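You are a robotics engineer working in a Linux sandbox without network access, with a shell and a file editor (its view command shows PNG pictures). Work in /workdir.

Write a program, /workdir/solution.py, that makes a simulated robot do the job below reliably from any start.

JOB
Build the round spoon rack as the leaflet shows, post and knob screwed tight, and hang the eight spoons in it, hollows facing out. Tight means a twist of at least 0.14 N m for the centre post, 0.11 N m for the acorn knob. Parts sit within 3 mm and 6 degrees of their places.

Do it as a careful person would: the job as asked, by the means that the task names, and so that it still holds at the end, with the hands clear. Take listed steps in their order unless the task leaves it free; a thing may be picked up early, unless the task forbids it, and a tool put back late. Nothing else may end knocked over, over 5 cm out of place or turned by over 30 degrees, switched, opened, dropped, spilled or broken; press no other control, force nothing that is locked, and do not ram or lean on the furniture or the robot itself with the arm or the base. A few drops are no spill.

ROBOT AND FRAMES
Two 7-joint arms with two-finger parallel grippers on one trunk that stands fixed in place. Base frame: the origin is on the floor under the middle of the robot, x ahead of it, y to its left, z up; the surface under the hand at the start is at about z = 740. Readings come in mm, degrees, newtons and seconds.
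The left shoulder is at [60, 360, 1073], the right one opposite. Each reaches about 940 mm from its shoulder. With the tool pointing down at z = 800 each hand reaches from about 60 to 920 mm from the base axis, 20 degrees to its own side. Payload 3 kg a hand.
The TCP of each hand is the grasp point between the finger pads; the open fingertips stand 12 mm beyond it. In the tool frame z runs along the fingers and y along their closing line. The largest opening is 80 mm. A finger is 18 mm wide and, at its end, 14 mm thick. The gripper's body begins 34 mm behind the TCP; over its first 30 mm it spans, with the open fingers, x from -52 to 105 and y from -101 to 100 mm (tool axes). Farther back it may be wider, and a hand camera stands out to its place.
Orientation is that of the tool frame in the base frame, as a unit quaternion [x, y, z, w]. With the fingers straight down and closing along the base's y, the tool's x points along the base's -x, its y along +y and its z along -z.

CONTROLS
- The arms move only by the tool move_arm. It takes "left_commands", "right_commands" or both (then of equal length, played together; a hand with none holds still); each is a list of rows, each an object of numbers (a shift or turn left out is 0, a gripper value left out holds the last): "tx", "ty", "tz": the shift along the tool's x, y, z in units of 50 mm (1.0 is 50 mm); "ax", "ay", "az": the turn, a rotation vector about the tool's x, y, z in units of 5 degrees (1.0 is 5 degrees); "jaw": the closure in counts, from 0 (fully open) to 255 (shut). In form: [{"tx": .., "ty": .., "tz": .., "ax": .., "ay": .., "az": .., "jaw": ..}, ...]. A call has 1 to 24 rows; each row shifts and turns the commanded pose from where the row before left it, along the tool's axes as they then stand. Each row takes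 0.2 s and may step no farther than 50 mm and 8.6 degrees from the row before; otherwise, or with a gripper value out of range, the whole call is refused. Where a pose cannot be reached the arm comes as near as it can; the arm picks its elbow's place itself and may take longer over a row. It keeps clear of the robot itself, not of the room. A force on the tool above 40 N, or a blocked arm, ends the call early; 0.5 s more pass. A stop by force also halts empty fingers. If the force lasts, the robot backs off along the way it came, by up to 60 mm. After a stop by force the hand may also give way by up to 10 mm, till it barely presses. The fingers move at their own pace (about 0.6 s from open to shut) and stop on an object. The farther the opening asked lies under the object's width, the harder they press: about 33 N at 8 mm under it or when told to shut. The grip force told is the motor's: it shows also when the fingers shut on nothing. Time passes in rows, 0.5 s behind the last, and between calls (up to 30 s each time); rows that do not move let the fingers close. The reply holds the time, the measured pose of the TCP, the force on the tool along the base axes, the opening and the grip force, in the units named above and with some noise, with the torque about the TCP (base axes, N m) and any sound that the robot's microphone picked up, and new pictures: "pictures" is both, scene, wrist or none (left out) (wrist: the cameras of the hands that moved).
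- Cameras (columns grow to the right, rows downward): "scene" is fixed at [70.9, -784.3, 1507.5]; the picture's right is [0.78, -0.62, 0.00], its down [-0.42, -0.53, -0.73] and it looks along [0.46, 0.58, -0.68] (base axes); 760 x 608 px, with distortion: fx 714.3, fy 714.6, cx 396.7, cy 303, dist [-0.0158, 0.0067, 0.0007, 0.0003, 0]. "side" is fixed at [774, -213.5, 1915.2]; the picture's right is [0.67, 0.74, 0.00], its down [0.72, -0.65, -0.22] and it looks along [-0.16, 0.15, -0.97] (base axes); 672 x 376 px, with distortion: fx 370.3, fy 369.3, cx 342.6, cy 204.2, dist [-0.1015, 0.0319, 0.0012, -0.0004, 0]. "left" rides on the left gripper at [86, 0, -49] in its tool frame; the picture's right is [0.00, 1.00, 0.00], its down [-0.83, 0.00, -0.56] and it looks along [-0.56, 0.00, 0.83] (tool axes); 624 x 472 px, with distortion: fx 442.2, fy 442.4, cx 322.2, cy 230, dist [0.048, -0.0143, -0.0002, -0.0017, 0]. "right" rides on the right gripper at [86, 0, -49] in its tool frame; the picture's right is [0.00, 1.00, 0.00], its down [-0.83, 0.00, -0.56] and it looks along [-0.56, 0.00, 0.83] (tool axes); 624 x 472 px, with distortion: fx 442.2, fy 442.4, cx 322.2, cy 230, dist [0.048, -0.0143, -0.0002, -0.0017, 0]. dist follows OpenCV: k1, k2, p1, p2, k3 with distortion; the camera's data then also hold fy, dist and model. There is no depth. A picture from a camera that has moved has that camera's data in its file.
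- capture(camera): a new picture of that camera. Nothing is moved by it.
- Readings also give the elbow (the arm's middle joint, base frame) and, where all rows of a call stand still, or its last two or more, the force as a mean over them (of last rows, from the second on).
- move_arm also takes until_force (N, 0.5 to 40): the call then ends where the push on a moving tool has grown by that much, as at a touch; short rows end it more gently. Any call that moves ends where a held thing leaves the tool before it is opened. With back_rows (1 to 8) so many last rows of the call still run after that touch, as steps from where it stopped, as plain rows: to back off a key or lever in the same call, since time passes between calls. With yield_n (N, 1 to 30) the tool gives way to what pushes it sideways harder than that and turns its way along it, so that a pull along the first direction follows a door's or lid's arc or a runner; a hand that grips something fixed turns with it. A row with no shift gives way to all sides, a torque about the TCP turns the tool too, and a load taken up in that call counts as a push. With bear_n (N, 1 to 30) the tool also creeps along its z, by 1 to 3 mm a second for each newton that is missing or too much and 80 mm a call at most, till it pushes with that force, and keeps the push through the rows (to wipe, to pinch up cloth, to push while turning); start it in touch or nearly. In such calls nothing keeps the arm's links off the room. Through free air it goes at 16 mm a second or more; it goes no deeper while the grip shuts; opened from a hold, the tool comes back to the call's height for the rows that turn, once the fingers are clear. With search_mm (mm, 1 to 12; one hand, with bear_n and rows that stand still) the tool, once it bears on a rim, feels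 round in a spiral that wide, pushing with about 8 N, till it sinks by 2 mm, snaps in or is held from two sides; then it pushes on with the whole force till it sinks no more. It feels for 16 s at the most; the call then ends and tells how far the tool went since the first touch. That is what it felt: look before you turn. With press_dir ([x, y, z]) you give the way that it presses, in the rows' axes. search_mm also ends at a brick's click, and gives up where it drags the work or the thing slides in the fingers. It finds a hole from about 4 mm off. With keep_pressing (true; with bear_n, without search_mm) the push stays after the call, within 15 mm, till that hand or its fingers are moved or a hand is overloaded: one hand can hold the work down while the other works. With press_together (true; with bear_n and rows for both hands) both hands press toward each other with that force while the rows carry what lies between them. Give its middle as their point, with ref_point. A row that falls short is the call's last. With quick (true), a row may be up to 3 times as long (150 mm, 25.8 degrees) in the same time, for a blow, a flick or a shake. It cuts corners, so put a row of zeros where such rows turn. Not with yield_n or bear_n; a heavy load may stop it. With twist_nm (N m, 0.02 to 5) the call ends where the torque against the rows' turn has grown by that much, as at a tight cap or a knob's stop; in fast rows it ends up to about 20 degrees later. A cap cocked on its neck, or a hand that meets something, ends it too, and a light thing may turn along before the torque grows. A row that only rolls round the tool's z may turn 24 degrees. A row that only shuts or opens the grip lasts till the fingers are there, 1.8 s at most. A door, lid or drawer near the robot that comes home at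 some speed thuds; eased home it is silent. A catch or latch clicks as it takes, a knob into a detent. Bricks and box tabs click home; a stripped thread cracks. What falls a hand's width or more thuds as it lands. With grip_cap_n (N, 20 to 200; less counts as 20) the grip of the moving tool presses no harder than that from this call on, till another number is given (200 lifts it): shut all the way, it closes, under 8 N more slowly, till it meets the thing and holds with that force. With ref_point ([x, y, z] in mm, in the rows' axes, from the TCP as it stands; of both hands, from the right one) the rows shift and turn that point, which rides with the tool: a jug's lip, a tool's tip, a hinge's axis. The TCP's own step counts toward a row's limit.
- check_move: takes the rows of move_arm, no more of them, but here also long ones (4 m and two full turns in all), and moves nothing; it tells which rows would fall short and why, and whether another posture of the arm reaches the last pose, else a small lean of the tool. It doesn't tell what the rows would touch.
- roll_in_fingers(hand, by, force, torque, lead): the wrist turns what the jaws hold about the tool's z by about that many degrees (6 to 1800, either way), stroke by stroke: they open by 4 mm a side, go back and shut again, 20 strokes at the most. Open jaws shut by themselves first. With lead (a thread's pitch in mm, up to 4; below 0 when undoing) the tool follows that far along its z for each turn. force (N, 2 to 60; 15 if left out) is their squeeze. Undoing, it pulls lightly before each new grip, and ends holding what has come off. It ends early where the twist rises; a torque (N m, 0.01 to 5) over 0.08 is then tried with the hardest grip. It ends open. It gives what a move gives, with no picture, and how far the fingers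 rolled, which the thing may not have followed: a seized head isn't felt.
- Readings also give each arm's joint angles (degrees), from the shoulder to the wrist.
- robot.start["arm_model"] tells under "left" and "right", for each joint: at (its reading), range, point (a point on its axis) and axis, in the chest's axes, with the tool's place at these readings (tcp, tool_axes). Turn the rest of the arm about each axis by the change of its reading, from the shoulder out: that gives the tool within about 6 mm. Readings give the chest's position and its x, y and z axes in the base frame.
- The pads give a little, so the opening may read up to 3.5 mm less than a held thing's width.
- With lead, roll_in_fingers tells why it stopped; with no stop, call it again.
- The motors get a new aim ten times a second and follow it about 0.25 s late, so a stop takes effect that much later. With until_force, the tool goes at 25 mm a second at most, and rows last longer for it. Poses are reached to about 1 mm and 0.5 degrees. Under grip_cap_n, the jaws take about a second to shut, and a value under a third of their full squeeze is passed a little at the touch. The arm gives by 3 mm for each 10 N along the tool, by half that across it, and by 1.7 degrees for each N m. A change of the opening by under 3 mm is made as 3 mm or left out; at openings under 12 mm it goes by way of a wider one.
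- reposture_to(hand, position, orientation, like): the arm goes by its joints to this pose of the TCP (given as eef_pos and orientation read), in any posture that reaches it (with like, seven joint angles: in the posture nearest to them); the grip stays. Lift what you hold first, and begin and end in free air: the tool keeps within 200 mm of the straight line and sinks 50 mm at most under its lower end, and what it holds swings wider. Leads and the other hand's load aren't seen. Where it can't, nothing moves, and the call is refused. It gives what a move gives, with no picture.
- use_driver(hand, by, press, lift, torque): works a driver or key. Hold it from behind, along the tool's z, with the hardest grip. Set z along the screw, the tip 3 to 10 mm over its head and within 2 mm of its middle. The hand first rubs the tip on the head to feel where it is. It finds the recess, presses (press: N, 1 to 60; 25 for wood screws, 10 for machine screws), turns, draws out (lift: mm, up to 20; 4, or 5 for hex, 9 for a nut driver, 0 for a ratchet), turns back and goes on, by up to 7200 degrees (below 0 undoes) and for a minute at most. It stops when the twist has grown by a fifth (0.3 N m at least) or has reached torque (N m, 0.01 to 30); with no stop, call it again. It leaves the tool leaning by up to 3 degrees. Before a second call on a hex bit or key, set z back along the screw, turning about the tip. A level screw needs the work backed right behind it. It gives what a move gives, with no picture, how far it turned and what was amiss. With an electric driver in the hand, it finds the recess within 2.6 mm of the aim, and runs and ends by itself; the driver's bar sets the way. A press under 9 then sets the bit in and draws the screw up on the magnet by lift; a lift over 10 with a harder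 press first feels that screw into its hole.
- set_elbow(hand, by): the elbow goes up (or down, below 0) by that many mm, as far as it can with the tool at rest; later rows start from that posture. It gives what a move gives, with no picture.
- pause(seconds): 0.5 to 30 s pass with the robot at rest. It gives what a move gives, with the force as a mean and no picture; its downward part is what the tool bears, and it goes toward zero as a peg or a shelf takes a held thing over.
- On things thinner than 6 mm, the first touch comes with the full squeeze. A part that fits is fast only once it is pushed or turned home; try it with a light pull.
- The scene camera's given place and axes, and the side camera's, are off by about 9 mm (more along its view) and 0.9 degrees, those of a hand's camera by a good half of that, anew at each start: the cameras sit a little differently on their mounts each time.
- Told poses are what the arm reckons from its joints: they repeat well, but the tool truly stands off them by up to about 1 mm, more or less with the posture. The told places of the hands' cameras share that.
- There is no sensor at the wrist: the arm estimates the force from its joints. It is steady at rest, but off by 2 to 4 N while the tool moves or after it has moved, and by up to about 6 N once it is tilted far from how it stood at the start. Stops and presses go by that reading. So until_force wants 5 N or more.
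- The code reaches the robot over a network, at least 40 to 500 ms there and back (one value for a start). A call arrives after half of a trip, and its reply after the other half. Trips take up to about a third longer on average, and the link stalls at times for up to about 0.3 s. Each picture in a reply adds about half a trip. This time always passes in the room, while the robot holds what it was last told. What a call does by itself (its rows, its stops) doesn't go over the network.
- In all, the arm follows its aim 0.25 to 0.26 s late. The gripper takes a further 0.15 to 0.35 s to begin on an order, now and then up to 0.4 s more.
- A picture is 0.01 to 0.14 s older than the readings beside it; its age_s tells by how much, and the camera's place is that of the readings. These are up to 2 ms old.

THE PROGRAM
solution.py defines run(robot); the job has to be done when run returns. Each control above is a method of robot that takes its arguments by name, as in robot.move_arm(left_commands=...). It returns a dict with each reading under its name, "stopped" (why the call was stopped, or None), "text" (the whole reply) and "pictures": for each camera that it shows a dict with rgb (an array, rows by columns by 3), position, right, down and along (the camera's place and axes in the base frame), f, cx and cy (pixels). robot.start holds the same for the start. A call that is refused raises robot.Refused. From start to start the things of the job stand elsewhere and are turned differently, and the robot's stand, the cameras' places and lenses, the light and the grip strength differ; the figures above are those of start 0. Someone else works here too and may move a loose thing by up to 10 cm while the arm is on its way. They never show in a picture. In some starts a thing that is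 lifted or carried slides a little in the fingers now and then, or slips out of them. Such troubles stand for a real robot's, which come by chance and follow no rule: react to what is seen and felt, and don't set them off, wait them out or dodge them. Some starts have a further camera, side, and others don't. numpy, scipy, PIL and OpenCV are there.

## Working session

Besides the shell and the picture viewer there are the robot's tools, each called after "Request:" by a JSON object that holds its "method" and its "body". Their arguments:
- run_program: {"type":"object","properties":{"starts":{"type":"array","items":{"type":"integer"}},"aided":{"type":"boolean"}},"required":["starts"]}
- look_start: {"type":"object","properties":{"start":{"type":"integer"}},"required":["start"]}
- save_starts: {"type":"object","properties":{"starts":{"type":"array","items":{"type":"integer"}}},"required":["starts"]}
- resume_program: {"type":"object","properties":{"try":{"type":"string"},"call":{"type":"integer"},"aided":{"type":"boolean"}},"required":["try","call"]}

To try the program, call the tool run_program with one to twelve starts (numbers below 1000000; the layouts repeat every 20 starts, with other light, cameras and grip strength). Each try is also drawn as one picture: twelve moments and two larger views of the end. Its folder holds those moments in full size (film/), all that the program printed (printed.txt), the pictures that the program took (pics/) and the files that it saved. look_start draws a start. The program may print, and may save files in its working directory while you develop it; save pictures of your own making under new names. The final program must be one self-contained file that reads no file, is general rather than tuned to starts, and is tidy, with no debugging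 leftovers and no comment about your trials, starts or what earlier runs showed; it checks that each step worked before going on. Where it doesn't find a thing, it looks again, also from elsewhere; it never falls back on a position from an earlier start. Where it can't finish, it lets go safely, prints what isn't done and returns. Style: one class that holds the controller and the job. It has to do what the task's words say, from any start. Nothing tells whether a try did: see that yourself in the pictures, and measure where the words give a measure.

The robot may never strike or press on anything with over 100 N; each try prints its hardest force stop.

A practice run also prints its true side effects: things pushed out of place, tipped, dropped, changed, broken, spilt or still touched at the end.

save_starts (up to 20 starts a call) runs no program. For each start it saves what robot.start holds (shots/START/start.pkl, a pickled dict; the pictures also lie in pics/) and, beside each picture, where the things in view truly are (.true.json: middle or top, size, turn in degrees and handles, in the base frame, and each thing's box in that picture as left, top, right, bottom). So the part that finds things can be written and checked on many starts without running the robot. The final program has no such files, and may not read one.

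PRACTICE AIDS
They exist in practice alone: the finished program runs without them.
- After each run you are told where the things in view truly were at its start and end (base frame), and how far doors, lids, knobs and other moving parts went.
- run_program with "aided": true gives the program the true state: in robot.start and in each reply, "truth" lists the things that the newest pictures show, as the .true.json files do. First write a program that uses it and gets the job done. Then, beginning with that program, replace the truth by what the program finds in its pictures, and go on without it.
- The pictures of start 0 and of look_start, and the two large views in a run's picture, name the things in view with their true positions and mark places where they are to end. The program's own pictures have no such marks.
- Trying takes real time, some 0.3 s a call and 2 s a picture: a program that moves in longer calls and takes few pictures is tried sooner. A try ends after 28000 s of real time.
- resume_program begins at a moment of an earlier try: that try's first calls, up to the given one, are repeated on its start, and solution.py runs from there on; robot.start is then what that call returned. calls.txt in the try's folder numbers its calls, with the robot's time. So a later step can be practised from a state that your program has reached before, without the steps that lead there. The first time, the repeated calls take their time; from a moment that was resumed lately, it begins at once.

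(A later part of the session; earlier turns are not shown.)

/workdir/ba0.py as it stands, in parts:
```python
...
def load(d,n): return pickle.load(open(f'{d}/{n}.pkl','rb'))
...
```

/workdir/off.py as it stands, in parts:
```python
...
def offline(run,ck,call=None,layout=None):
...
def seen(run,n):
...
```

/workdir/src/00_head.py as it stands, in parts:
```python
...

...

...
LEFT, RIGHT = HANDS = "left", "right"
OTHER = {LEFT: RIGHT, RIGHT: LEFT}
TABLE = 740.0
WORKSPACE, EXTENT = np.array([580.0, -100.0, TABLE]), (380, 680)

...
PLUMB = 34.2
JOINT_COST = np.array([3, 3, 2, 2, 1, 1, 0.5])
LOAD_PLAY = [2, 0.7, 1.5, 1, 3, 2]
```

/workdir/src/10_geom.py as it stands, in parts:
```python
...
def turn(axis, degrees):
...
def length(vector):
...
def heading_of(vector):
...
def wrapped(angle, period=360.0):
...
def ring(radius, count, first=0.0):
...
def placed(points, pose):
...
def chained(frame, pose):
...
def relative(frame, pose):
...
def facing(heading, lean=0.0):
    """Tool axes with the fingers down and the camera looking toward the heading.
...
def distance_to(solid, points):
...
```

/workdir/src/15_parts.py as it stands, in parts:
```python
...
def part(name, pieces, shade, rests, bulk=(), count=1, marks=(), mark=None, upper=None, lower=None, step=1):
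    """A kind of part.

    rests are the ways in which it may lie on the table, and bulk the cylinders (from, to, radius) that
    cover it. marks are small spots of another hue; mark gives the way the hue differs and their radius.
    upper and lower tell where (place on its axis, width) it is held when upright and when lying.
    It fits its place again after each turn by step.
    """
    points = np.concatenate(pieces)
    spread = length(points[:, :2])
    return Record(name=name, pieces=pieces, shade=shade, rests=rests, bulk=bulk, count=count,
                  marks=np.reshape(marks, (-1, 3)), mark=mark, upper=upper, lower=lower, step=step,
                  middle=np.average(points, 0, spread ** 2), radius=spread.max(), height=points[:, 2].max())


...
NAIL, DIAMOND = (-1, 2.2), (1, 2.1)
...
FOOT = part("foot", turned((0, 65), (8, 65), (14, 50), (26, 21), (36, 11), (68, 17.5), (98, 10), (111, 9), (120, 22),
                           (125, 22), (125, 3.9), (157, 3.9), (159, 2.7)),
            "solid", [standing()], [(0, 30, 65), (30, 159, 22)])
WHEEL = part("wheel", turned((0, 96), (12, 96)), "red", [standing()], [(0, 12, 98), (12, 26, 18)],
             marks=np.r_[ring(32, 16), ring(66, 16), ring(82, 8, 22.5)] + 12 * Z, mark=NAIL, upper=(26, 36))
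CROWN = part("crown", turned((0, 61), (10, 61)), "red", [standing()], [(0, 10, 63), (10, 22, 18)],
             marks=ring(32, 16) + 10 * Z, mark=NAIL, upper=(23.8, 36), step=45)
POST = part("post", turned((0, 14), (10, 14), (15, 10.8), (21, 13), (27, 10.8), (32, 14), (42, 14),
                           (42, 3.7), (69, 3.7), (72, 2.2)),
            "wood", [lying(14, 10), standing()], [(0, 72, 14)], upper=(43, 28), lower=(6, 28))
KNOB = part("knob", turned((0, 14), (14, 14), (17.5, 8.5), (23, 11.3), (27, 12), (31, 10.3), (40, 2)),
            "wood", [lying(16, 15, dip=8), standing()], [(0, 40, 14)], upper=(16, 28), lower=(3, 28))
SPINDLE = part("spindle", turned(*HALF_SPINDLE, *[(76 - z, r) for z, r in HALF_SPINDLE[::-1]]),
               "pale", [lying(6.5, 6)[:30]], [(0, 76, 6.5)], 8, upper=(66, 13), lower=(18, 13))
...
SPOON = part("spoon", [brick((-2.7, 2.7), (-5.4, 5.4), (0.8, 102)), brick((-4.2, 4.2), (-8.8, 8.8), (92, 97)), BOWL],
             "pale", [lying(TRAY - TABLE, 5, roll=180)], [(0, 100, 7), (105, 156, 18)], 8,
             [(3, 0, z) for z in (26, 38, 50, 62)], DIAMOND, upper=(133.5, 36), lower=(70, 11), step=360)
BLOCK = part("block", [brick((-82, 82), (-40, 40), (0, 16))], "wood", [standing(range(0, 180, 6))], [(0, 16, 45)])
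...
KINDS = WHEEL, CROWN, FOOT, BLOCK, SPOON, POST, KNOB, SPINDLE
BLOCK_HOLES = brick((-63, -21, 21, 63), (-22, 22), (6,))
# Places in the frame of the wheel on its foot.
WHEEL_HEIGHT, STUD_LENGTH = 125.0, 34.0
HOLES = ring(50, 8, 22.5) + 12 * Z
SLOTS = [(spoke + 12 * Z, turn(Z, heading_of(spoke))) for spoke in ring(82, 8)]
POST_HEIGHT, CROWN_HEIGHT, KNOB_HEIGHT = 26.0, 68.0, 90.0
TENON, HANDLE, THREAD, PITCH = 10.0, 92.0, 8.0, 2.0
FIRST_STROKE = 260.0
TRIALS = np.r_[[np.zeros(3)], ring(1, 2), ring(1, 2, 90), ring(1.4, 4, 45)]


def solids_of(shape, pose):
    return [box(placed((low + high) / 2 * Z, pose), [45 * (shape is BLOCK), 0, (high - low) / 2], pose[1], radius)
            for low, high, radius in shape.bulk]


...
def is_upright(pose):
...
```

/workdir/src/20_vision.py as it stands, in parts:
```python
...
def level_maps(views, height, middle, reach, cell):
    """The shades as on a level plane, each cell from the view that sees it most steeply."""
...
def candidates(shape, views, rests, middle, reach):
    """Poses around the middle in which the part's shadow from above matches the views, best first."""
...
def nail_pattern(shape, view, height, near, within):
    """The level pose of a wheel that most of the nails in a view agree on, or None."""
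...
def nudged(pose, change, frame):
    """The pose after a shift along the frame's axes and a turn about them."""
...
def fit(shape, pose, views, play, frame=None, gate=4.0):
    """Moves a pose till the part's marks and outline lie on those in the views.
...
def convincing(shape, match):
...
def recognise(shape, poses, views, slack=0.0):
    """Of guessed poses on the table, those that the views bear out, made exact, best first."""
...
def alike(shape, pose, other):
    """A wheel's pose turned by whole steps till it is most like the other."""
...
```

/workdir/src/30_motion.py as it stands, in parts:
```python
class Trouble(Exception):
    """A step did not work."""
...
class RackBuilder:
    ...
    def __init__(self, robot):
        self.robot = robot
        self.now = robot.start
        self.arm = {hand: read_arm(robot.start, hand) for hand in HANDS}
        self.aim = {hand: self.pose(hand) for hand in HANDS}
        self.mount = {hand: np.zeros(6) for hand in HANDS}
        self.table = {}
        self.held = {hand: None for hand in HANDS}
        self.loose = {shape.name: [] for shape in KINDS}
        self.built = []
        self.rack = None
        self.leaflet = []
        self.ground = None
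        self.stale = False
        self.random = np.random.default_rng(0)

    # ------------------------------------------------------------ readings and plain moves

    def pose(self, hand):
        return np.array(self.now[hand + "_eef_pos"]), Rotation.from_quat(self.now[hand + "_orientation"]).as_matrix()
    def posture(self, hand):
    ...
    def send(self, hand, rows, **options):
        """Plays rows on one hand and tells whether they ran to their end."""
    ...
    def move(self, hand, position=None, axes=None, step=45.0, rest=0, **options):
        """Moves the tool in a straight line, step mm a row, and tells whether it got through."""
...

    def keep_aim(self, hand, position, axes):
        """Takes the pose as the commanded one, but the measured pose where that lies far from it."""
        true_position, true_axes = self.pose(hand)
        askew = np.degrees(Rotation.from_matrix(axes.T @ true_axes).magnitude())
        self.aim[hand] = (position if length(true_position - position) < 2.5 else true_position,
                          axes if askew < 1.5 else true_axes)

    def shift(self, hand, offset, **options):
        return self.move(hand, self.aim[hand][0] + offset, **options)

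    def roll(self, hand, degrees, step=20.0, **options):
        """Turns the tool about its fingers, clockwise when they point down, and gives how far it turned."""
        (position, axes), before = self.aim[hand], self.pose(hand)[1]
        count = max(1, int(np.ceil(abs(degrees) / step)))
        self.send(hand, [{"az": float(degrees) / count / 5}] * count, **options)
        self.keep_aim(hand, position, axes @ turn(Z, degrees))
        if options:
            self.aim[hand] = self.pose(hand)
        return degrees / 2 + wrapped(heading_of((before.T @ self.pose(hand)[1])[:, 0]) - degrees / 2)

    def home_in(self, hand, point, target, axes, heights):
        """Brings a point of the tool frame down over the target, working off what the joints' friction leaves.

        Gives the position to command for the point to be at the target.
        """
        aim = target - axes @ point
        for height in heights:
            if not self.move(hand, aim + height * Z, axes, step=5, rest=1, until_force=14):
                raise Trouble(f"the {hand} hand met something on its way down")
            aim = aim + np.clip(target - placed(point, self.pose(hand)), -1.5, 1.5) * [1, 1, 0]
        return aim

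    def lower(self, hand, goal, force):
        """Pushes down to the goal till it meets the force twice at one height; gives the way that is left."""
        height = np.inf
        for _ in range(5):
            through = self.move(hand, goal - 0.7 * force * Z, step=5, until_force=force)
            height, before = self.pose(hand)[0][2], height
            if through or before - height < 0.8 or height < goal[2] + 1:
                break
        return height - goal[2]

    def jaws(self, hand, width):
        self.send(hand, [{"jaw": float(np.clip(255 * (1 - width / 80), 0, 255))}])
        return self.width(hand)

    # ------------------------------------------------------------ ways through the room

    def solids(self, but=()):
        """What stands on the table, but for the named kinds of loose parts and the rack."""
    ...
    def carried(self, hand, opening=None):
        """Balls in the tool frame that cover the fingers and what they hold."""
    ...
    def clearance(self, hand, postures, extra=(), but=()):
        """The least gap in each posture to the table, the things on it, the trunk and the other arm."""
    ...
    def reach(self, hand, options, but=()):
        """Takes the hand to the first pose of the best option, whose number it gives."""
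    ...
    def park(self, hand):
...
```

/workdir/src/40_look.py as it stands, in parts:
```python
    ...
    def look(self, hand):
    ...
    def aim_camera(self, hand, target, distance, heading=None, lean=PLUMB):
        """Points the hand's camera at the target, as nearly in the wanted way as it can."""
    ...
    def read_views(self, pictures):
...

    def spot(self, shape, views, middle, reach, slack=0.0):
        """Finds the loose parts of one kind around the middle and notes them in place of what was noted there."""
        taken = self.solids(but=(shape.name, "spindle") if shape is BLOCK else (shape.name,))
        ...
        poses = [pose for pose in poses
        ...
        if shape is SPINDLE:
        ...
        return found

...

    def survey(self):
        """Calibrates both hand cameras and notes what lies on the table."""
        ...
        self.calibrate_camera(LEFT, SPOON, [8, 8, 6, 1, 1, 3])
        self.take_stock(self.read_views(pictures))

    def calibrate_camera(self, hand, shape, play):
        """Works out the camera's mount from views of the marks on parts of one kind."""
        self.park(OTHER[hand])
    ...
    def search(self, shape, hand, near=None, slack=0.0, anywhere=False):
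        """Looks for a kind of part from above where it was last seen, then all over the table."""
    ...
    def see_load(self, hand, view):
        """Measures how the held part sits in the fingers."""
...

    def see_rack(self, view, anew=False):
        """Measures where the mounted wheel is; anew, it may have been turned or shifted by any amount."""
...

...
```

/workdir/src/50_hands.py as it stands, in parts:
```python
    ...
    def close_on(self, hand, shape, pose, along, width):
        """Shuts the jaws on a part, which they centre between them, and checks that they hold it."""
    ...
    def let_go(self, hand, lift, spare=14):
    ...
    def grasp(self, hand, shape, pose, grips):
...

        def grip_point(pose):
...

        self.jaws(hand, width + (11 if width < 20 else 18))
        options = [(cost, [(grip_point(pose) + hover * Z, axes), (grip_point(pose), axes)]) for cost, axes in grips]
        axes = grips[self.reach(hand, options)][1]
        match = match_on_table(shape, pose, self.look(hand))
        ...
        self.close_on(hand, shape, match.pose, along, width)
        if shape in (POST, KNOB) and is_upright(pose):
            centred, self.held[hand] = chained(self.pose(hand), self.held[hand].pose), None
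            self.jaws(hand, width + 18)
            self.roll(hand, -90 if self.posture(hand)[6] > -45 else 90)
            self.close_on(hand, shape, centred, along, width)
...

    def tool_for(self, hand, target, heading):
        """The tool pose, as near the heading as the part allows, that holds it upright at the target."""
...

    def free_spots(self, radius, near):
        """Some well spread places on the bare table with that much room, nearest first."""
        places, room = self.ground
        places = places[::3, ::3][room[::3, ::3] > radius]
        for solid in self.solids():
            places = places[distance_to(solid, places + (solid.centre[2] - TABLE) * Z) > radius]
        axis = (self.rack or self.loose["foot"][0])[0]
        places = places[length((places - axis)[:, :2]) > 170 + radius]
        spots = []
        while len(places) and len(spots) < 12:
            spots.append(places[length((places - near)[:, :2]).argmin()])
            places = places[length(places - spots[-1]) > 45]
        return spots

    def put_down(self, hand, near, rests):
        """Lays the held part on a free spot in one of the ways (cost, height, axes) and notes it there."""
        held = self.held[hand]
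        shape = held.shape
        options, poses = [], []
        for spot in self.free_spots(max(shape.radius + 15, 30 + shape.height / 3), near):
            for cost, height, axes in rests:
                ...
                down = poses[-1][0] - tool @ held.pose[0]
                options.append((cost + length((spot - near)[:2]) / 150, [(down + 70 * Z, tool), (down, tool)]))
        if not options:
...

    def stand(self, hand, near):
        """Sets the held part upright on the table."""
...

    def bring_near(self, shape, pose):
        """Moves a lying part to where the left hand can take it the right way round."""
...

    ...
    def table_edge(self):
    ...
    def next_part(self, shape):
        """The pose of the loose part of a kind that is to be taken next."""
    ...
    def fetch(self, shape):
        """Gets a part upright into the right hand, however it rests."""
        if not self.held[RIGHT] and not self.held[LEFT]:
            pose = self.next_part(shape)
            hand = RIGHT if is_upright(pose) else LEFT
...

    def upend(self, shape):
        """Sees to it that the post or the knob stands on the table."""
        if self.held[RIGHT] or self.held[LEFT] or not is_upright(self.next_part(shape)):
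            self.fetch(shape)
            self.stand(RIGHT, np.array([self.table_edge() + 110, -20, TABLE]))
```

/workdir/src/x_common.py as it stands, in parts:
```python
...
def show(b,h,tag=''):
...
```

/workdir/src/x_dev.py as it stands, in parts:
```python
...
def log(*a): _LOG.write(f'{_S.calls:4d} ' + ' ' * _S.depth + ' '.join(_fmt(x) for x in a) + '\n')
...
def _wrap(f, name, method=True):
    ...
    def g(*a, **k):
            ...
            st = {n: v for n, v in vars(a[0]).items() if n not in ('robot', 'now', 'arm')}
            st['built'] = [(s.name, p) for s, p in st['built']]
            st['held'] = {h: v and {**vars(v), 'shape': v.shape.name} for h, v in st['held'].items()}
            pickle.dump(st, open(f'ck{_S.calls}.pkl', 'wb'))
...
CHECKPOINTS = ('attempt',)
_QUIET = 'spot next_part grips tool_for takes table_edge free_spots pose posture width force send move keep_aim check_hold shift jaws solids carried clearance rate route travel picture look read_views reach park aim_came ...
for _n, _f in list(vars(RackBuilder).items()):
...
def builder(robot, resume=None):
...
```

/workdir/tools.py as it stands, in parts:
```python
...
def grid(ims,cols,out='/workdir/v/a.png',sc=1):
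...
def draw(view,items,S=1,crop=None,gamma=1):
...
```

```bash
cd /workdir && sed -n 1,22p runs/028_start0/log.txt | cut -c1-170; ls runs/028_start0/film; cat > t.py <<'E'
exec(open('tools.py').read()); exec(open('off.py').read())
b=offline('028_start0',129)
ims=[]
for n in (132,228):
    v=seen('028_start0',n); ims.append(draw(v,[(SPINDLE,p) for p in b.loose['spindle']]))
for n in (144,):
    v=seen('027_start0',n); ims.append(draw(v,[(SPINDLE,p) for p in b.loose['spindle']]))
grid(ims,3)
for q in ([-3,26,-2,133,3,21,-8],[-10,26,4,133,-4,21,-33],[-16,27,10,132,-11,22,-58],[-23,27,15,132,-18,22,-82]):
    b.loose['post']=[]; print(b.clearance(RIGHT,np.array([q],float)))
E
python3 t.py
```

```text
 129 > attempt start_thread post 26.00
 129  > start_thread post 26.00
 129   > fetch post
 129    > grasp right post ([572.0, -408.0, 740.0],<x180.0 z[-0.0, -0.0, 57.3]>) ((1.67,<x30.0 z[0.0, 0.0, -57.3]>),(1.33,<x60.0 z[0.0, 0.0, -57.3]>),(1.00,<x90.0 z[0.0, 
 130     . move r [692.3, -94.8, 960.7] F[-1.8, 2.1, -1.9] Tz0.12 w45.6 q[20, 30, 4, 93, -2, 57, 24] t203.6   
 131     . repo r [572.3, -407.2, 866.7] F[-0.1, 4.0, 1.1] Tz0.0 w45.6 q[-2, 14, -3, 135, 2, 31, -7] t206.4   
 133     . move r [574.0, -407.9, 836.7] F[-0.9, 3.7, -0.1] Tz0.21 w45.6 q[-2, 18, -3, 134, 2, 27, -7] t208.5   
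 133     > home_in right [0.0, 0.0, 0.0] [573.5, -407.9, 783.0] <x180.0 z[0.0, 0.0, -57.3]> (14,6,0)
 134      . move r [573.9, -408.0, 797.7] F[-0.1, 1.0, 2.0] Tz0.03 w45.6 q[-3, 24, -2, 133, 3, 22, -8] t211.0 {'until_force': 14}  
 135      . move r [573.4, -408.2, 789.7] F[-1.0, 0.8, -0.1] Tz0.09 w45.6 q[-3, 25, -2, 133, 3, 22, -8] t212.2 {'until_force': 14}  
 136      . move r [573.4, -408.0, 783.3] F[-0.5, 2.9, 2.8] Tz0.11 w45.6 q[-3, 26, -2, 133, 3, 21, -8] t213.5 {'until_force': 14}  
 136     < home_in = [573.4, -407.5, 783.0]
 136     > close_on right post ([573.5, -407.9, 740.0],<x180.0 z[-0.0, -0.0, 57.3]>) 43 28
 137      . move r [573.4, -408.0, 783.4] F[-0.2, 2.8, 2.7] Tz0.1 w25.8 q[-3, 26, -2, 133, 3, 21, -8] t215.2   
 138     . move r [573.4, -408.0, 783.4] F[-0.5, 2.9, 3.0] Tz0.1 w45.8 q[-3, 26, -2, 133, 3, 21, -8] t216.8   
 138     > roll right -90
 139      . move r [572.9, -407.4, 783.1] F[-1.6, 0.9, -0.6] Tz-0.04 w45.8 q[-22, 27, 15, 132, -19, 22, -82] t218.5   
 139     < roll = -89.97
 139     > close_on right post ([573.5, -408.0, 740.0],<x180.0 z[-0.0, -0.0, 57.3]>) 43 28
 140      . move r [572.9, -407.5, 783.4] F[-0.2, -0.4, 0.7] Tz-0.07 w25.8 q[-23, 27, 15, 132, -18, 22, -82] t220.2   
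 141     . move r [573.5, -407.8, 812.6] F[-2.6, 1.6, -1.1] Tz0.15 w25.8 q[-24, 23, 17, 133, -16, 25, -84] t221.5   
 142     . move r [572.9, -408.0, 847.4] F[0.3, 1.2, 0.3] Tz0.15 w25.8 q[-26, 18, 20, 134, -12, 30, -87] t222.5   
00_168s.png
01_178s.png
02_200s.png
03_211s.png
04_223s.png
05_239s.png
06_269s.png
07_283s.png
08_301s.png
09_317s.png
10_354s.png
11_371s.png
[49.12]
[29.25]
[13.36]
[51.6]
```

View /workdir/v/a.png

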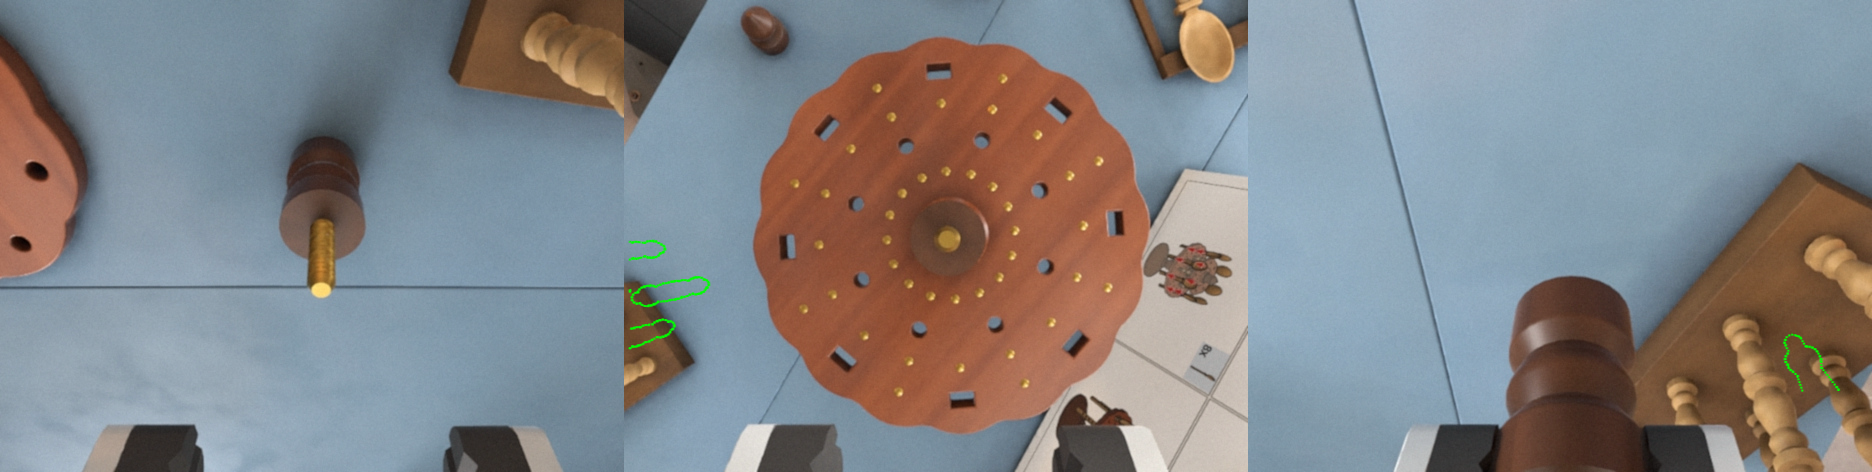

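```bash
cd /workdir && cat runs/009_start0/printed.txt | cut -c1-260 | tail -8; echo; cat runs/007_start0/printed.txt | cut -c1-420 | tail -14; echo; cat runs/008_start0/printed.txt | cut -c1-500 | tail -12; python3 - <<'E'
import pickle,types,numpy as np
st=pickle.load(open('/workdir/runs/028_start0/ck129.pkl','rb')); print([np.round(p[0]).tolist() for p in st['loose']['spindle']])
E
```

```text
jaw r [691.8 -94.5 929.3] e [-0.5 -0.2 -6.3] 0.1 F [0.8, 2.5, 0.9] T [-0.27, 0.1, 0.27] w 41.8 0.0 q [17 32  8 94 -7 54 -6] t 228.0 stops so far: 1, the hardest at 56 N stopped in row 1 (right hand): the force on the tool passed its limit at 56 N (the readings
0 [0.2, 0.13, 0.21, 0.06, -0.05, 0.01, 0.1, 0.09, 0.05, 0.1, 0.08, -0.02, 0.02, 0.03, 0.11, 0.21] mean 0.061 0.064 Fz 0.3 dz 0.4 []
1 [0.26, 0.09, 0.19, 0.35, 0.28, 0.38, 0.44, 0.29, 0.31, 0.16, 0.13, 0.12, 0.2, -0.04, 0.12, 0.27] mean 0.232 0.126 Fz 1.4 dz -0.3 []
5 [0.08, 0.15, 0.31, 0.21, 0.41, 0.24, 0.13, 0.2, 0.28, 0.15, 0.24, 0.2, 0.12, 0.33, 0.29, 0.16] mean 0.228 0.08 Fz 4.8 dz -0.4 []
10 [0.52, 0.67, 0.53, 0.51, 0.43, 0.34, 0.37, 0.25, 0.47, 0.21, 0.47, 0.23, 0.26, 0.35, 0.24, 0.35] mean 0.345 0.098 Fz 9.5 dz -2.0 []
14 [0.26, 0.43, 0.25, 0.28, 0.29, 0.37, 0.24, 0.29, 0.37, 0.45, 0.6, 0.66, 0.56, 0.43, 0.68, 0.52] mean 0.442 0.145 Fz 13.6 dz -3.4 []
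0 [0.01, 0.0, -0.03, -0.16, 0.09, 0.15, -0.05, 0.19, 0.1, -0.01, 0.07, -0.15, -0.04, 0.08, 0.04, 0.05] mean 0.028 0.102 Fz 0.8 dz -0.1 []

move_arm r [691.8 -94.4 945.1] e [ 0.  -0.1  0. ] 0.1 F [-1.9, -0.1, 5.0] T [0.06, 0.03, 0.18] w 25.8 32.7 q [ 17  31   8  94  -5  55 -74] t 98.7
move_arm r [691.4 -94.6 944.9] e [-0.4 -0.2 -0.2] 49.9 F [-3.0, 2.4, 5.3] T [-0.17, -0.18, 0.32] w 25.8 32.9 q [ 23  31   0  94   0  55 -27] t 100.3
move_arm r [691.7 -93.5 944.8] e [ 0.3  1.1 -0.1] 49.8 F [-1.7, 3.5, 4.0] T [-0.03, -0.14, -0.03] w 25.8 33.0 q [30 32 -8 93  5 56 20] t 102.0
move_arm r [692.1 -93.7 944.4] e [ 0.4 -0.2 -0.4] 49.9 F [-2.4, 5.0, 4.9] T [-0.13, -0.15, 0.08] w 25.8 33.2 q [ 36  32 -16  93  10  56  67] t 103.6
roll_in_fingers r [692.4 -94.2 942.4] e [ 0.3 -0.5 -2. ] 0.7 F [-1.5, 3.0, 1.4] T [-0.13, -0.13, 0.19] w 41.0 0.0 q [ 31  32 -10  93   7  56  69] t 131.3 fingers rolled: 360.0 strokes: 3
roll_in_fingers r [691.4 -94.9 935.8] e [-1.  -0.7 -6.6] 50.4 F [-1.3, 2.3, -0.4] T [-0.02, -0.21, 0.02] w 41.1 0.1 q [ 34  32 -14  94   9  55 118] t 194.2 fingers rolled: 950.0 strokes: 6
pause r [691.4 -94.9 935.8] e [0. 0. 0.] 0.0 F [-1.4, 2.5, 0.0] T [-0.03, -0.21, 0.01] w 41.1 0.1 q [ 34  32 -14  94   9  55 118] t 195.6

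22 88.6 935.5 [-6.0, 0.7, 19.7] 0.4 25.8   
23 91.5 934.9 [-6.4, 1.0, 19.6] 0.34 25.8   
24 94.8 934.3 [-6.3, 0.2, 16.9] 0.25 25.8   
25 97.8 933.9 [-7.0, -1.0, 20.0] 0.37 25.8   
26 100.7 933.9 [-5.3, 0.3, 21.4] 0.3 25.8   
27 103.9 933.7 [-7.9, -0.4, 20.5] 0.35 25.8   
28 106.7 933.7 [-8.2, 1.6, 20.3] 0.44 25.8   
29 109.6 933.6 [-3.5, 0.1, 19.9] 0.28 25.8   
30 112.9 933.4 [-2.7, 1.2, 18.6] 0.15 25.4   
31 115.7 933.1 [-2.1, 1.3, 21.3] 0.4 25.4   
32 118.5 933.1 [0.9, -0.5, 20.1] 0.48 25.3   
33 121.0 933.2 [1.7, -2.6, 19.5] 0.66 25.4   
[[492.0, -253.0, 746.0], [485.0, -294.0, 746.0], [478.0, -336.0, 746.0], [499.0, -211.0, 746.0], [535.0, -260.0, 746.0], [782.0, 202.0, 746.0], [542.0, -218.0, 746.0], [504.0, 99.0, 746.0]]
```

```bash
cd /workdir && python3 - <<'E'
def sub(p,a,b):
    s=open(p).read(); assert s.count(a)==1,(p,a,s.count(a)); open(p,'w').write(s.replace(a,b))
def between(p,a,b,new):
    s=open(p).read(); i=s.index(a); j=s.index(b,i) if b else len(s); open(p,'w').write(s[:i]+new+s[j:])
p='src/30_motion.py'
between(p,'    def keep_aim','    def shift','''    def keep_aim(self, hand, position, axes):
        """Takes the pose as the commanded one, but the measured pose if the hand did not get there."""
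        true_position, true_axes = self.pose(hand)
        askew = np.degrees(Rotation.from_matrix(axes.T @ true_axes).magnitude())
        missed = self.now["stopped"] or length(true_position - position) > 16 or askew > 3
        self.aim[hand] = (true_position, true_axes) if missed else (position, axes)

''')
between(p,'    def roll(','    def home_in','''    def roll(self, hand, degrees, step=20.0, lead=0.0):
        """Turns the tool about its fingers, clockwise when they point down; it advances by lead in each turn."""
        position, axes = self.aim[hand]
        count, advance = int(np.ceil(abs(degrees) / step)), lead * degrees / 360
        through = self.send(hand, [{"az": degrees / count / 5, "tz": advance / count / 50}] * count)
        self.keep_aim(hand, position + advance * axes[:, 2], axes @ turn(Z, degrees))
        if not through:
            raise Trouble(f"the {hand} hand was stopped while it turned")

''')
between(p,'    def lower(','    def jaws','''    def lower(self, hand, goal, force):
        """Pushes down to the goal till it meets the force twice at one height, and eases off.

        Gives the way that is left.
        """
        height = np.inf
        for _ in range(5):
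            through = self.move(hand, goal - force / STIFFNESS * Z, step=5, until_force=force)
            height, before = self.pose(hand)[0][2], height
            if through or before - height < 0.8 or height < goal[2] + 1:
                break
        self.move(hand, np.r_[goal[:2], height])
        return self.pose(hand)[0][2] - goal[2]

''')
sub(p,"        self.stale = False\n","        self.stale = False\n        self.calibrated = False\n        self.driven = {}\n        self.tight = []\n        self.spun = 0.0\n")
sub('src/00_head.py',"JOINT_COST =","STIFFNESS = 1.7\nJOINT_COST =")
p='src/15_parts.py'
between(p,'# Places in the frame of the wheel','\n\ndef solids_of','''WHEEL_HEIGHT, STUD_LENGTH = 125.0, 34.0
TENON, HANDLE, THREAD, PITCH = 10.0, 92.0, 8.0, 2.0
FULL_RUN, FIRST_STROKE = 360 * THREAD / PITCH, 260.0
# Where the parts belong, in the frame of the wheel on its foot.
SEATS = {"foot": [(-WHEEL_HEIGHT * Z, np.eye(3))], "wheel": [(0 * Z, np.eye(3))], "post": [(26 * Z, np.eye(3))],
         "crown": [(68 * Z, np.eye(3))], "knob": [(90 * Z, np.eye(3))],
         "spindle": [(spoke + (12 - TENON) * Z, np.eye(3)) for spoke in ring(50, 8, 22.5)],
         "spoon": [(spoke + (12 - HANDLE) * Z, turn(Z, heading_of(spoke))) for spoke in ring(82, 8)]}
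# The spots around a measured place at which a part is tried, in turn.
TRIALS = np.r_[np.zeros((2, 3)), ring(1.3, 2), ring(1.3, 2, 90), ring(2.0, 4, 45)]
''')
p='src/40_look.py'
between(p,'    def spot(','    def survey','''    def mounted(self, shape):
        return [seat for other, seat in self.built if other is shape]

    def open_seats(self, shape):
        return [seat for seat in SEATS[shape.name] if all(length(seat[0] - full[0]) > 1 for full in self.mounted(shape))]

    def spot(self, shape, views, middle, reach, slack=0.0):
        """Finds the loose parts of one kind around the middle and notes them in place of what was noted there."""
        count = shape.count - len(self.mounted(shape)) - sum(bool(held) and held.shape is shape for held in self.held.values())
        taken = self.solids(but=(shape.name, "spindle") if shape is BLOCK else (shape.name,))
        poses = [pose for rests in shape.rests for pose in candidates(shape, views, rests, middle, reach)]
        poses = [pose for pose in poses
                 if all(distance_to(solid, placed(shape.middle, pose) + [0 * Z, 10 * Z]).min() > 3 for solid in taken)]
        if shape is SPINDLE:
            poses += [(hole, np.eye(3)) for block in self.loose["block"] for hole in placed(BLOCK_HOLES, block)]
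        found = recognise(shape, poses, views, slack)[:count]
        unseen = [pose for pose in self.loose[shape.name]
                  if np.any(np.abs(placed(shape.middle, pose) - middle)[:2] > np.subtract(reach, 10))
                  and all(length(pose[0] - other[0]) > 20 for other in found)]
        self.loose[shape.name] = (found + unseen)[:count]
        return found

    def take_stock(self, views):
        """Notes the loose parts and the free ground that views of the whole table show."""
        self.loose = {shape.name: [] for shape in KINDS}
        for shape in KINDS:
            if len(self.mounted(shape)) < shape.count:
                self.spot(shape, views, WORKSPACE, EXTENT)
        places, maps = level_maps(views, TABLE, WORKSPACE, EXTENT, 4)
        self.ground = places, 4 * ndimage.distance_transform_edt(ndimage.binary_closing(maps["table"] > 0.5))

''')
sub(p,"""        self.take_stock(self.read_views(pictures))

    def calibrate_camera""","""        self.take_stock(self.read_views(pictures))
        self.calibrated = True

    def calibrate_camera""")
between(p,'    def see_rack',None,'''    def see_rack(self, view, turns=(0,), guess=None):
        """Measures where the mounted wheel is, which may have been turned clockwise by about one of the angles."""
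        place, axes = guess or self.rack
        match = max((fit(WHEEL, (place, axes @ turn(Z, -angle)), [view], [3, 3, 0.3, 0, 0, 2]) for angle in turns),
                    key=lambda match: match.marks)
        if match.marks < 4:
            return False
        found = alike(WHEEL, (np.r_[match.pose[0][:2], TABLE + WHEEL_HEIGHT], match.pose[1]), self.rack)
        self.spun += heading_of((found[1].T @ self.rack[1])[:, 0])
        self.rack = found
        return True

    def find_rack(self):
        """Looks for the rack from above and gives the view."""
        self.park(LEFT)
        for distance, heading in ((250, None), (380, 40), (380, -40)):
            self.aim_camera(RIGHT, self.rack[0], distance, heading)
            view = self.look(RIGHT)
            guess = nail_pattern(WHEEL, view, self.rack[0][2], self.rack[0], 150)
            if guess and self.see_rack(view, (0, 22.5), guess):
                return view
        raise Trouble("the wheel is not to be seen on its foot")

    def check_rack(self):
        """Measures the rack's place from where the right hand is, and gives the view."""
        view = self.look(RIGHT)
        if not self.see_rack(view, (0, 4, -4)):
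            self.shift(RIGHT, 50 * Z, step=15)
            self.find_rack()
            raise Trouble("the rack is not where it was")
        return view
''')
p='src/50_hands.py'
sub(p,'''        options = [(cost, [(grip_point(pose) + hover * Z, axes), (grip_point(pose), axes)]) for cost, axes in grips]
''','''        swings = range(0, 91, 15) if shape in (POST, KNOB) and is_upright(pose) else (0,)
        options = [(cost, [(grip_point(pose) + hover * Z, axes)] + [(grip_point(pose), turn(Z, swing) @ axes) for swing in swings])
                   for cost, axes in grips]
''')
sub(p,'''        if shape in (POST, KNOB) and is_upright(pose):
            centred''','''        if swings[-1]:
            centred''')
sub(p,"self.roll(hand, -90 if self.posture(hand)[6] > -45 else 90)","self.roll(hand, -swings[-1])")
between(p,'    def free_spots','    def put_down','''    def free_spots(self, radius, near):
        """Well spread places (cost, spot) on the bare table with that much room, and with room for the hand."""
        places, room = self.ground
        places = places[::3, ::3][room[::3, ::3] > radius]
        cramp = np.zeros(len(places))
        for solid in self.solids():
            cramp = np.maximum(cramp, (125 - distance_to(solid, places + 80 * Z)) * (solid.centre[2] > TABLE + 30))
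            cramp[distance_to(solid, places + (solid.centre[2] - TABLE) * Z) < radius] = np.inf
        axis = (self.rack or self.loose["foot"][0])[0]
        cost = length((places - near)[:, :2]) / 150 + cramp / 12 + np.maximum(0, 230 - length((places - axis)[:, :2])) / 12
        spots = []
        while np.isfinite(cost).any() and len(spots) < 12:
            spots.append((cost.min(), places[cost.argmin()]))
            cost[length(places - spots[-1][1]) < 45] = np.inf
        return spots

''')
sub(p,"for spot in self.free_spots(","for remoteness, spot in self.free_spots(")
sub(p,"cost + length((spot - near)[:2]) / 150,","cost + remoteness,")
sub(p,'''        if not self.held[RIGHT] and not self.held[LEFT]:
            pose = self.next_part(shape)''','''        if self.held[RIGHT] and self.held[RIGHT].shape is not shape:
            self.stand(RIGHT)
        if not any(self.held.values()):
            pose = self.next_part(shape)''')
between(p,'    def stand(','    def bring_near','''    def stand(self, hand):
        """Sets the held part upright on the table."""
        held, level = self.held[hand], (0 * Z, np.eye(3))
        near = held.rest[0] if held.shape.mark is NAIL else np.array([self.table_edge() + 110, -100, TABLE])
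        self.put_down(hand, near, [(abs(heading) / 90, TABLE, self.tool_for(hand, level, heading)[1] @ held.pose[1])
                                   for heading in range(-135, 181, 45)])

''')
between(p,'    def upend(',None,'''    def upend(self, shape):
        """Sees to it that the post or the knob stands on the table."""
        in_hand = any(held and held.shape is shape for held in self.held.values())
        if in_hand or not is_upright(self.next_part(shape)):
            self.fetch(shape)
            self.stand(RIGHT)
''')
open('src/60_job.py','w').write('''
    # ------------------------------------------------------------ fitting parts

    def come_over(self, ways, gates):
        """Carries the held part to a gate (cost, offset) of the best of the ways (cost, target, heading) in.

        Gives the number of that way.
        """
        options = []
        for cost, target, heading in ways:
            place, axes = self.tool_for(RIGHT, target, heading)
            options += [(cost + more, [(place + target[1] @ gate, axes), (place + gate[2] / 2 * Z, axes), (place, axes)])
                        for more, gate in gates]
        return self.reach(RIGHT, options) // len(gates)

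    def insert(self, target, heading, depth, force, offset):
        """Sets the held part into its place, which it enters depth mm higher; gives the way that is left."""
        point, (_, axes) = self.held[RIGHT].pose[0], self.tool_for(RIGHT, target, heading)
        aim = self.home_in(RIGHT, point, target[0] + axes @ offset + depth * Z, axes, (11, 7, 3)) - depth * Z
        gap = self.lower(RIGHT, aim, 8)
        if force > 8 and gap < depth - 2.5:
            gap = self.lower(RIGHT, aim, force)
        return gap

    def fit_in(self, seat, heading, depth, force):
        """Tries the held part at its seat on the rack, measuring both anew each time, till it enters.

        Gives the way that is left.
        """
        for offset in TRIALS:
            place, axes = self.tool_for(RIGHT, chained(self.rack, seat), heading)
            self.move(RIGHT, place + (depth + 18) * Z, axes, step=15, rest=1)
            self.see_load(RIGHT, self.check_rack())
            gap = self.insert(chained(self.rack, seat), heading, depth, force, offset)
            if gap < depth - 4:
                return gap
            self.shift(RIGHT, 10 * Z, step=10)
        raise Trouble(f"the {self.held[RIGHT].shape.name} does not go into its place")

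    def mount_wheel(self):
        """Sets the large wheel on the stud of the foot, once post and knob are out from under it."""
        self.upend(POST)
        self.upend(KNOB)
        self.park(LEFT)
        if self.held[RIGHT]:
            self.stand(RIGHT)
        self.search(FOOT, RIGHT)
        seat = self.loose["foot"][0][0] + WHEEL_HEIGHT * Z
        headings = range(-60, 61, 20)
        heading = headings[self.reach(RIGHT, [
            (abs(heading) / 30, [(seat + height * Z, facing(heading)) for height in (90, 26)]) for heading in headings])]
        match = fit(FOOT, self.loose["foot"][0], [self.look(RIGHT)], [4, 4, 0.3, 0.7, 0.7, 0], (seat, np.eye(3)))
        if not convincing(FOOT, match):
            raise Trouble("the foot is not where it was")
        target = np.r_[placed(WHEEL_HEIGHT * Z, match.pose)[:2], seat[2]], np.eye(3)
        self.fetch(WHEEL)
        self.come_over([(0, target, heading)], [(0, (STUD_LENGTH + 35) * Z)])
        for offset in TRIALS[1:]:
            self.see_load(RIGHT, self.look(RIGHT))
            gap = self.insert(target, heading, STUD_LENGTH, 8, offset)
            if abs(gap) < 3:
                self.rack = target[0], turn(Z, heading_of(chained(self.pose(RIGHT), self.held[RIGHT].pose)[1][:, 0]))
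                self.built = [(shape, SEATS[shape.name][0]) for shape in (FOOT, WHEEL)]
                self.loose["foot"] = []
                self.let_go(RIGHT, 70, spare=20)
                return
            self.shift(RIGHT, (STUD_LENGTH + 20 - gap) * Z, step=10)
            if gap < 0:
                break
        raise Trouble("the wheel does not go onto the stud")

    def mount_spindle(self):
        """Presses a spindle into the next free hole of the wheel."""
        self.fetch(SPINDLE)
        seat = self.open_seats(SPINDLE)[0]
        inward = heading_of(-self.rack[1] @ seat[0])
        ways = [(abs(skew) / 20, chained(self.rack, seat), inward + skew) for skew in range(-60, 61, 15)]
        gap = self.fit_in(seat, ways[self.come_over(ways, [(0, 85 * Z)])][2], TENON, 20)
        if gap < -4:
            raise Trouble("the spindle did not meet the wheel")
        self.built.append((SPINDLE, seat))
        self.let_go(RIGHT, 50, spare=11)

    def spindle_leans(self):
        """How far the top of each mounted spindle stands off its place, in the rack's frame."""
        view, leans = self.find_rack(), []
        for seat in self.mounted(SPINDLE):
            pose = chained(self.rack, seat)
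            pivot = placed(TENON / 2 * Z, pose), np.eye(3)
            match = max((fit(SPINDLE, nudged(pose, np.r_[0, 0, 0, tilt], pivot), [view], [0.1, 0.1, 0.5, 3, 3, 0], pivot)
                         for tilt in np.r_[[0 * Z], ring(3.5, 6)]), key=lambda match: match.outline)
            log("spindle", match.outline, (match.pose[1] - pose[1])[:, 2] * 71)
            if not convincing(SPINDLE, match):
                self.built = [part for part in self.built if part[1] is not seat]
                self.stale = True
                raise Trouble("a spindle is missing from the wheel")
            leans.append((seat, (SPINDLE.height - TENON / 2) * match.pose[1][:, 2] @ self.rack[1] * [1, 1, 0]))
        return leans

    def straighten(self, seat, lean):
        """Draws a spindle upright by shutting the jaws on it over its hole, and presses it home."""
        along, width = SPINDLE.upper
        across = heading_of(self.rack[1] @ lean)
        headings = [(abs(skew) / 10, facing(across + side + skew)) for side in (-90, 90) for skew in (0, 15, -15, 30, -30)]
        self.jaws(RIGHT, width + 13)
        grip = seat[0] + (along + 2) * Z
        axes = headings[self.reach(RIGHT, [(cost, [(placed(grip + height * Z, self.rack), axes) for height in (60, 0)])
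                                           for cost, axes in headings])][1]
        self.check_rack()
        aim = self.home_in(RIGHT, np.zeros(3), placed(grip, self.rack), axes, (22, 12, 4, 0))
        self.close_on(RIGHT, SPINDLE, chained(self.rack, seat), along, width)
        self.lower(RIGHT, aim, 16)
        self.let_go(RIGHT, 50, spare=11)

    def mount_crown(self):
        """Sets the spindles upright and presses the crown onto their tenons."""
        if self.held[RIGHT]:
            self.stand(RIGHT)
        for _ in range(4):
            leaning = [(seat, lean) for seat, lean in self.spindle_leans() if length(lean) > 1.1]
            if not leaning:
                break
            for seat, lean in leaning:
                self.straighten(seat, lean)
        self.fetch(CROWN)
        seat = SEATS["crown"][0]
        ways = [(abs(heading) / 30, chained(self.rack, seat), heading) for heading in range(-60, 61, 15)]
        gap = self.fit_in(seat, ways[self.come_over(ways, [(0, 65 * Z)])][2], POST.height - 42, 22)
        if abs(gap) > 2.2:
            self.shift(RIGHT, (65 - gap) * Z, step=10)
            raise Trouble("the crown does not go down over the spindles")
        self.built.append((CROWN, seat))
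        self.let_go(RIGHT, 50, spare=20)

    # ------------------------------------------------------------ screwing

    def wind_back(self, poses, rise):
        """Takes the right hand over the one of the poses from which it can best turn clockwise; gives its number."""
        return self.reach(RIGHT, [
            (0, [(place + rise * Z, axes)] + [(place, turn(Z, -swing) @ axes) for swing in np.linspace(0, FIRST_STROKE, 7)])
            for place, axes in poses])

    def start_thread(self, shape):
        """Sets the post or the knob on its stud and turns it till the thread draws it down."""
        self.upend(shape)
        self.fetch(shape)
        seat, headings = SEATS[shape.name][0], range(-180, 180, 15)
        heading = headings[self.wind_back([self.tool_for(RIGHT, chained(self.rack, seat), h) for h in headings], 45)]
        for offset in TRIALS[1:6]:
            self.check_rack()
            target = chained(self.rack, seat)
            point, (_, axes) = self.held[RIGHT].pose[0], self.tool_for(RIGHT, target, heading)
            aim = self.home_in(RIGHT, point, target[0] + THREAD * Z + axes @ offset, axes, (14, 9, 5))
            self.lower(RIGHT, aim - 3 * Z, 6)
            self.shift(RIGHT, -3 * Z, rest=2)
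            top = self.pose(RIGHT)[0][2]
            self.roll(RIGHT, FIRST_STROKE, 12, PITCH)
            drawn = top - self.pose(RIGHT)[0][2]
            log("top", top - aim[2], drawn)
            self.shift(RIGHT, 3 * Z)
            if drawn > 0.6 * PITCH * FIRST_STROKE / 360 and abs(top - aim[2]) < 5:
                self.built.append((shape, seat))
                self.driven[shape.name] = FIRST_STROKE
                self.let_go(RIGHT, 45)
                return
            self.roll(RIGHT, -FIRST_STROKE - 10, 12, PITCH)
            self.shift(RIGHT, 35 * Z, step=10)
        raise Trouble(f"the thread of the {shape.name} does not catch")

    def grip_screw(self, shape, afresh=False):
        """Shuts the right hand on the mounted post or knob."""
        along, width = shape.upper
        grip = SEATS[shape.name][0][0] + (along + PITCH / 360 * max(0, FULL_RUN - self.driven[shape.name])) * Z
        if afresh:
            self.park(LEFT)
            self.jaws(RIGHT, width + 14)
            self.wind_back([(placed(grip, self.rack), facing(heading)) for heading in range(-180, 180, 15)], 50)
            self.check_rack()
        self.move(RIGHT, placed(grip, self.rack), step=15, rest=1)
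        if not width - 5 < self.jaws(RIGHT, 0) < width + 1.5:
            self.jaws(RIGHT, width + 14)
            raise Trouble(f"the right hand missed the {shape.name}")

    def twist(self, lead=0.0):
        """Turns the right hand a little way clockwise and gives how far the rack turned with it."""
        before = self.spun
        self.roll(RIGHT, TWIST, 4, lead)
        self.see_rack(self.look(RIGHT), np.linspace(0, TWIST, 4))
        log("twist", self.spun - before, self.spun)
        return self.spun - before

    def tighten(self, shape):
        """Runs the post or the knob down till the rack turns with it, then twists it on while pressing the rack down."""
        name, width = shape.name, shape.upper[1]
        self.grip_screw(shape, afresh=True)
        while (stroke := min(240, FULL_RUN - 50 - self.driven[name])) > 1:
            self.roll(RIGHT, stroke, 12, PITCH)
            self.driven[name] += stroke
            self.jaws(RIGHT, width + 12)
            self.roll(RIGHT, -stroke)
            self.grip_screw(shape)
        self.see_rack(self.look(RIGHT), (0, 5, 10, 15))
        for _ in range(14):
            if self.twist(PITCH) > 3:
                break
        self.shift(RIGHT, -11 / STIFFNESS * Z)
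        for _ in range(3):
            self.twist()
        self.move(RIGHT, self.pose(RIGHT)[0])
        self.jaws(RIGHT, width + 14)
        self.shift(RIGHT, 60 * Z, step=15)
        self.tight.append(shape)

    def turn_rack(self, degrees):
        """Turns the rack clockwise by its knob, taking most of its weight."""
        goal = self.spun + degrees
        self.grip_screw(KNOB, afresh=True)
        self.shift(RIGHT, 2 * Z)
        for _ in range(int(FIRST_STROKE / TWIST)):
            if self.spun > goal - TWIST / 2:
                break
            self.twist()
        self.shift(RIGHT, -2 * Z)
        self.jaws(RIGHT, KNOB.upper[1] + 14)
        self.shift(RIGHT, 60 * Z, step=15)

    # ------------------------------------------------------------ the spoons

    def near_slots(self):
        """The free slots on the side of the rack that the right hand serves."""
        return [seat for seat in self.open_seats(SPOON) if abs(wrapped(heading_of(self.rack[1] @ seat[0]) + 115)) < 95]

    def hang_spoon(self):
        """Hangs a spoon in a free slot with its hollow outward, and looks whether it hangs there."""
        if not self.near_slots():
            if self.held[RIGHT]:
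                self.stand(RIGHT)
            self.turn_rack(180)
        self.fetch(SPOON)
        seats = self.near_slots()
        gates = [(0, np.array([45, 0, HANDLE + 40])), (0.5, (HANDLE + 70) * Z), (1, np.array([45, 0, HANDLE + 20]))]
        seat = seats[self.come_over([(0, chained(self.rack, seat), 0) for seat in seats], gates)]
        gap = self.fit_in(seat, 0, HANDLE, 8)
        if abs(gap) > 6:
            self.shift(RIGHT, (HANDLE + 20 - gap) * Z, step=15)
            raise Trouble("the spoon does not go down into its slot")
        self.built.append((SPOON, seat))
        self.let_go(RIGHT, 55, spare=11)
        pose = chained(self.rack, seat)
        match = fit(SPOON, pose, [self.check_rack()], [1, 1, 3, 3, 3, 3], (placed(HANDLE * Z, pose), pose[1]))
        log("hung", match.outline, relative(pose, match.pose))

    # ------------------------------------------------------------ the job

    def steps_left(self):
        """The steps (name, action) of the leaflet that are not done yet, in their order."""
        steps = [
            (self.calibrated, "survey the table", self.survey),
            (self.mounted(WHEEL), "set the large wheel on the foot", self.mount_wheel),
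            (self.mounted(POST), "start the centre post", lambda: self.start_thread(POST)),
            (POST in self.tight, "tighten the centre post", lambda: self.tighten(POST)),
            (not self.open_seats(SPINDLE), "set the spindles", self.mount_spindle),
            (self.mounted(CROWN), "press the crown on", self.mount_crown),
            (self.mounted(KNOB), "start the knob", lambda: self.start_thread(KNOB)),
            (KNOB in self.tight, "tighten the knob", lambda: self.tighten(KNOB)),
            (not self.open_seats(SPOON), "hang the spoons", self.hang_spoon),
            (abs(wrapped(self.spun)) < 15, "turn the rack back", lambda: self.turn_rack(-self.spun % 360))]
        return [(name, action) for done, name, action in steps if not done]

    def back_off(self):
        """Lifts each hand that is down among the things."""
        for hand in HANDS:
            if self.clearance(hand, self.posture(hand)[None], self.carried(hand), but=(OTHER[hand],))[0] < 20:
                self.shift(hand, 70 * Z, step=15)

    def attempt(self, action):
        """Does one step and tells whether it worked."""
        try:
            action()
            return True
        except Trouble as trouble:
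            print(f"{trouble}")
            self.back_off()
            return False

    def do_job(self, steps=90):
        failures = 0
        for _ in range(steps):
            if not self.steps_left() or failures == 5:
                break
            failures = 0 if self.attempt(self.steps_left()[0][1]) else failures + 1
        for hand in HANDS:
            self.park(hand)
        for name, _ in self.steps_left():
            print("Not done:", name)
''')
sub('src/15_parts.py',"FULL_RUN, FIRST_STROKE = 360 * THREAD / PITCH, 260.0","FULL_RUN, FIRST_STROKE, TWIST = 360 * THREAD / PITCH, 260.0, 15.0")
p='src/x_dev.py'
sub(p,"            st['built'] = [(s.name, p) for s, p in st['built']]\n","            st['built'] = [(s.name, p) for s, p in st['built']]\n")
sub(p,"_QUIET = 'spot","_QUIET = 'mounted open_seats near_slots steps_left roll see_rack twist spot")
sub('src/60_job.py',"self.tight.append(shape)","self.tight.append(name)")
sub('src/60_job.py',"(POST in self.tight,",'("post" in self.tight,')
sub('src/60_job.py',"(KNOB in self.tight,",'("knob" in self.tight,')
sub('src/15_parts.py','''    return Record(name=name, pieces''','''    return Part(name=name, pieces''')
sub('src/15_parts.py','Part(name=name','Record(name=name')
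E
grep -n "shape in (POST, KNOB)" src/*.py
cat > src/x3.py <<'E'
def run(robot):
    b=builder(robot,('027_start0',129)); b.calibrated=True
    b.search(SPINDLE,RIGHT,anywhere=True); log(b.loose['spindle'])
    b.do_job(3)
E
./mk.sh x_dev.py x3.py
```

```text
src/50_hands.py:38:        swings = range(0, 91, 15) if shape in (POST, KNOB) and is_upright(pose) else (0,)
```

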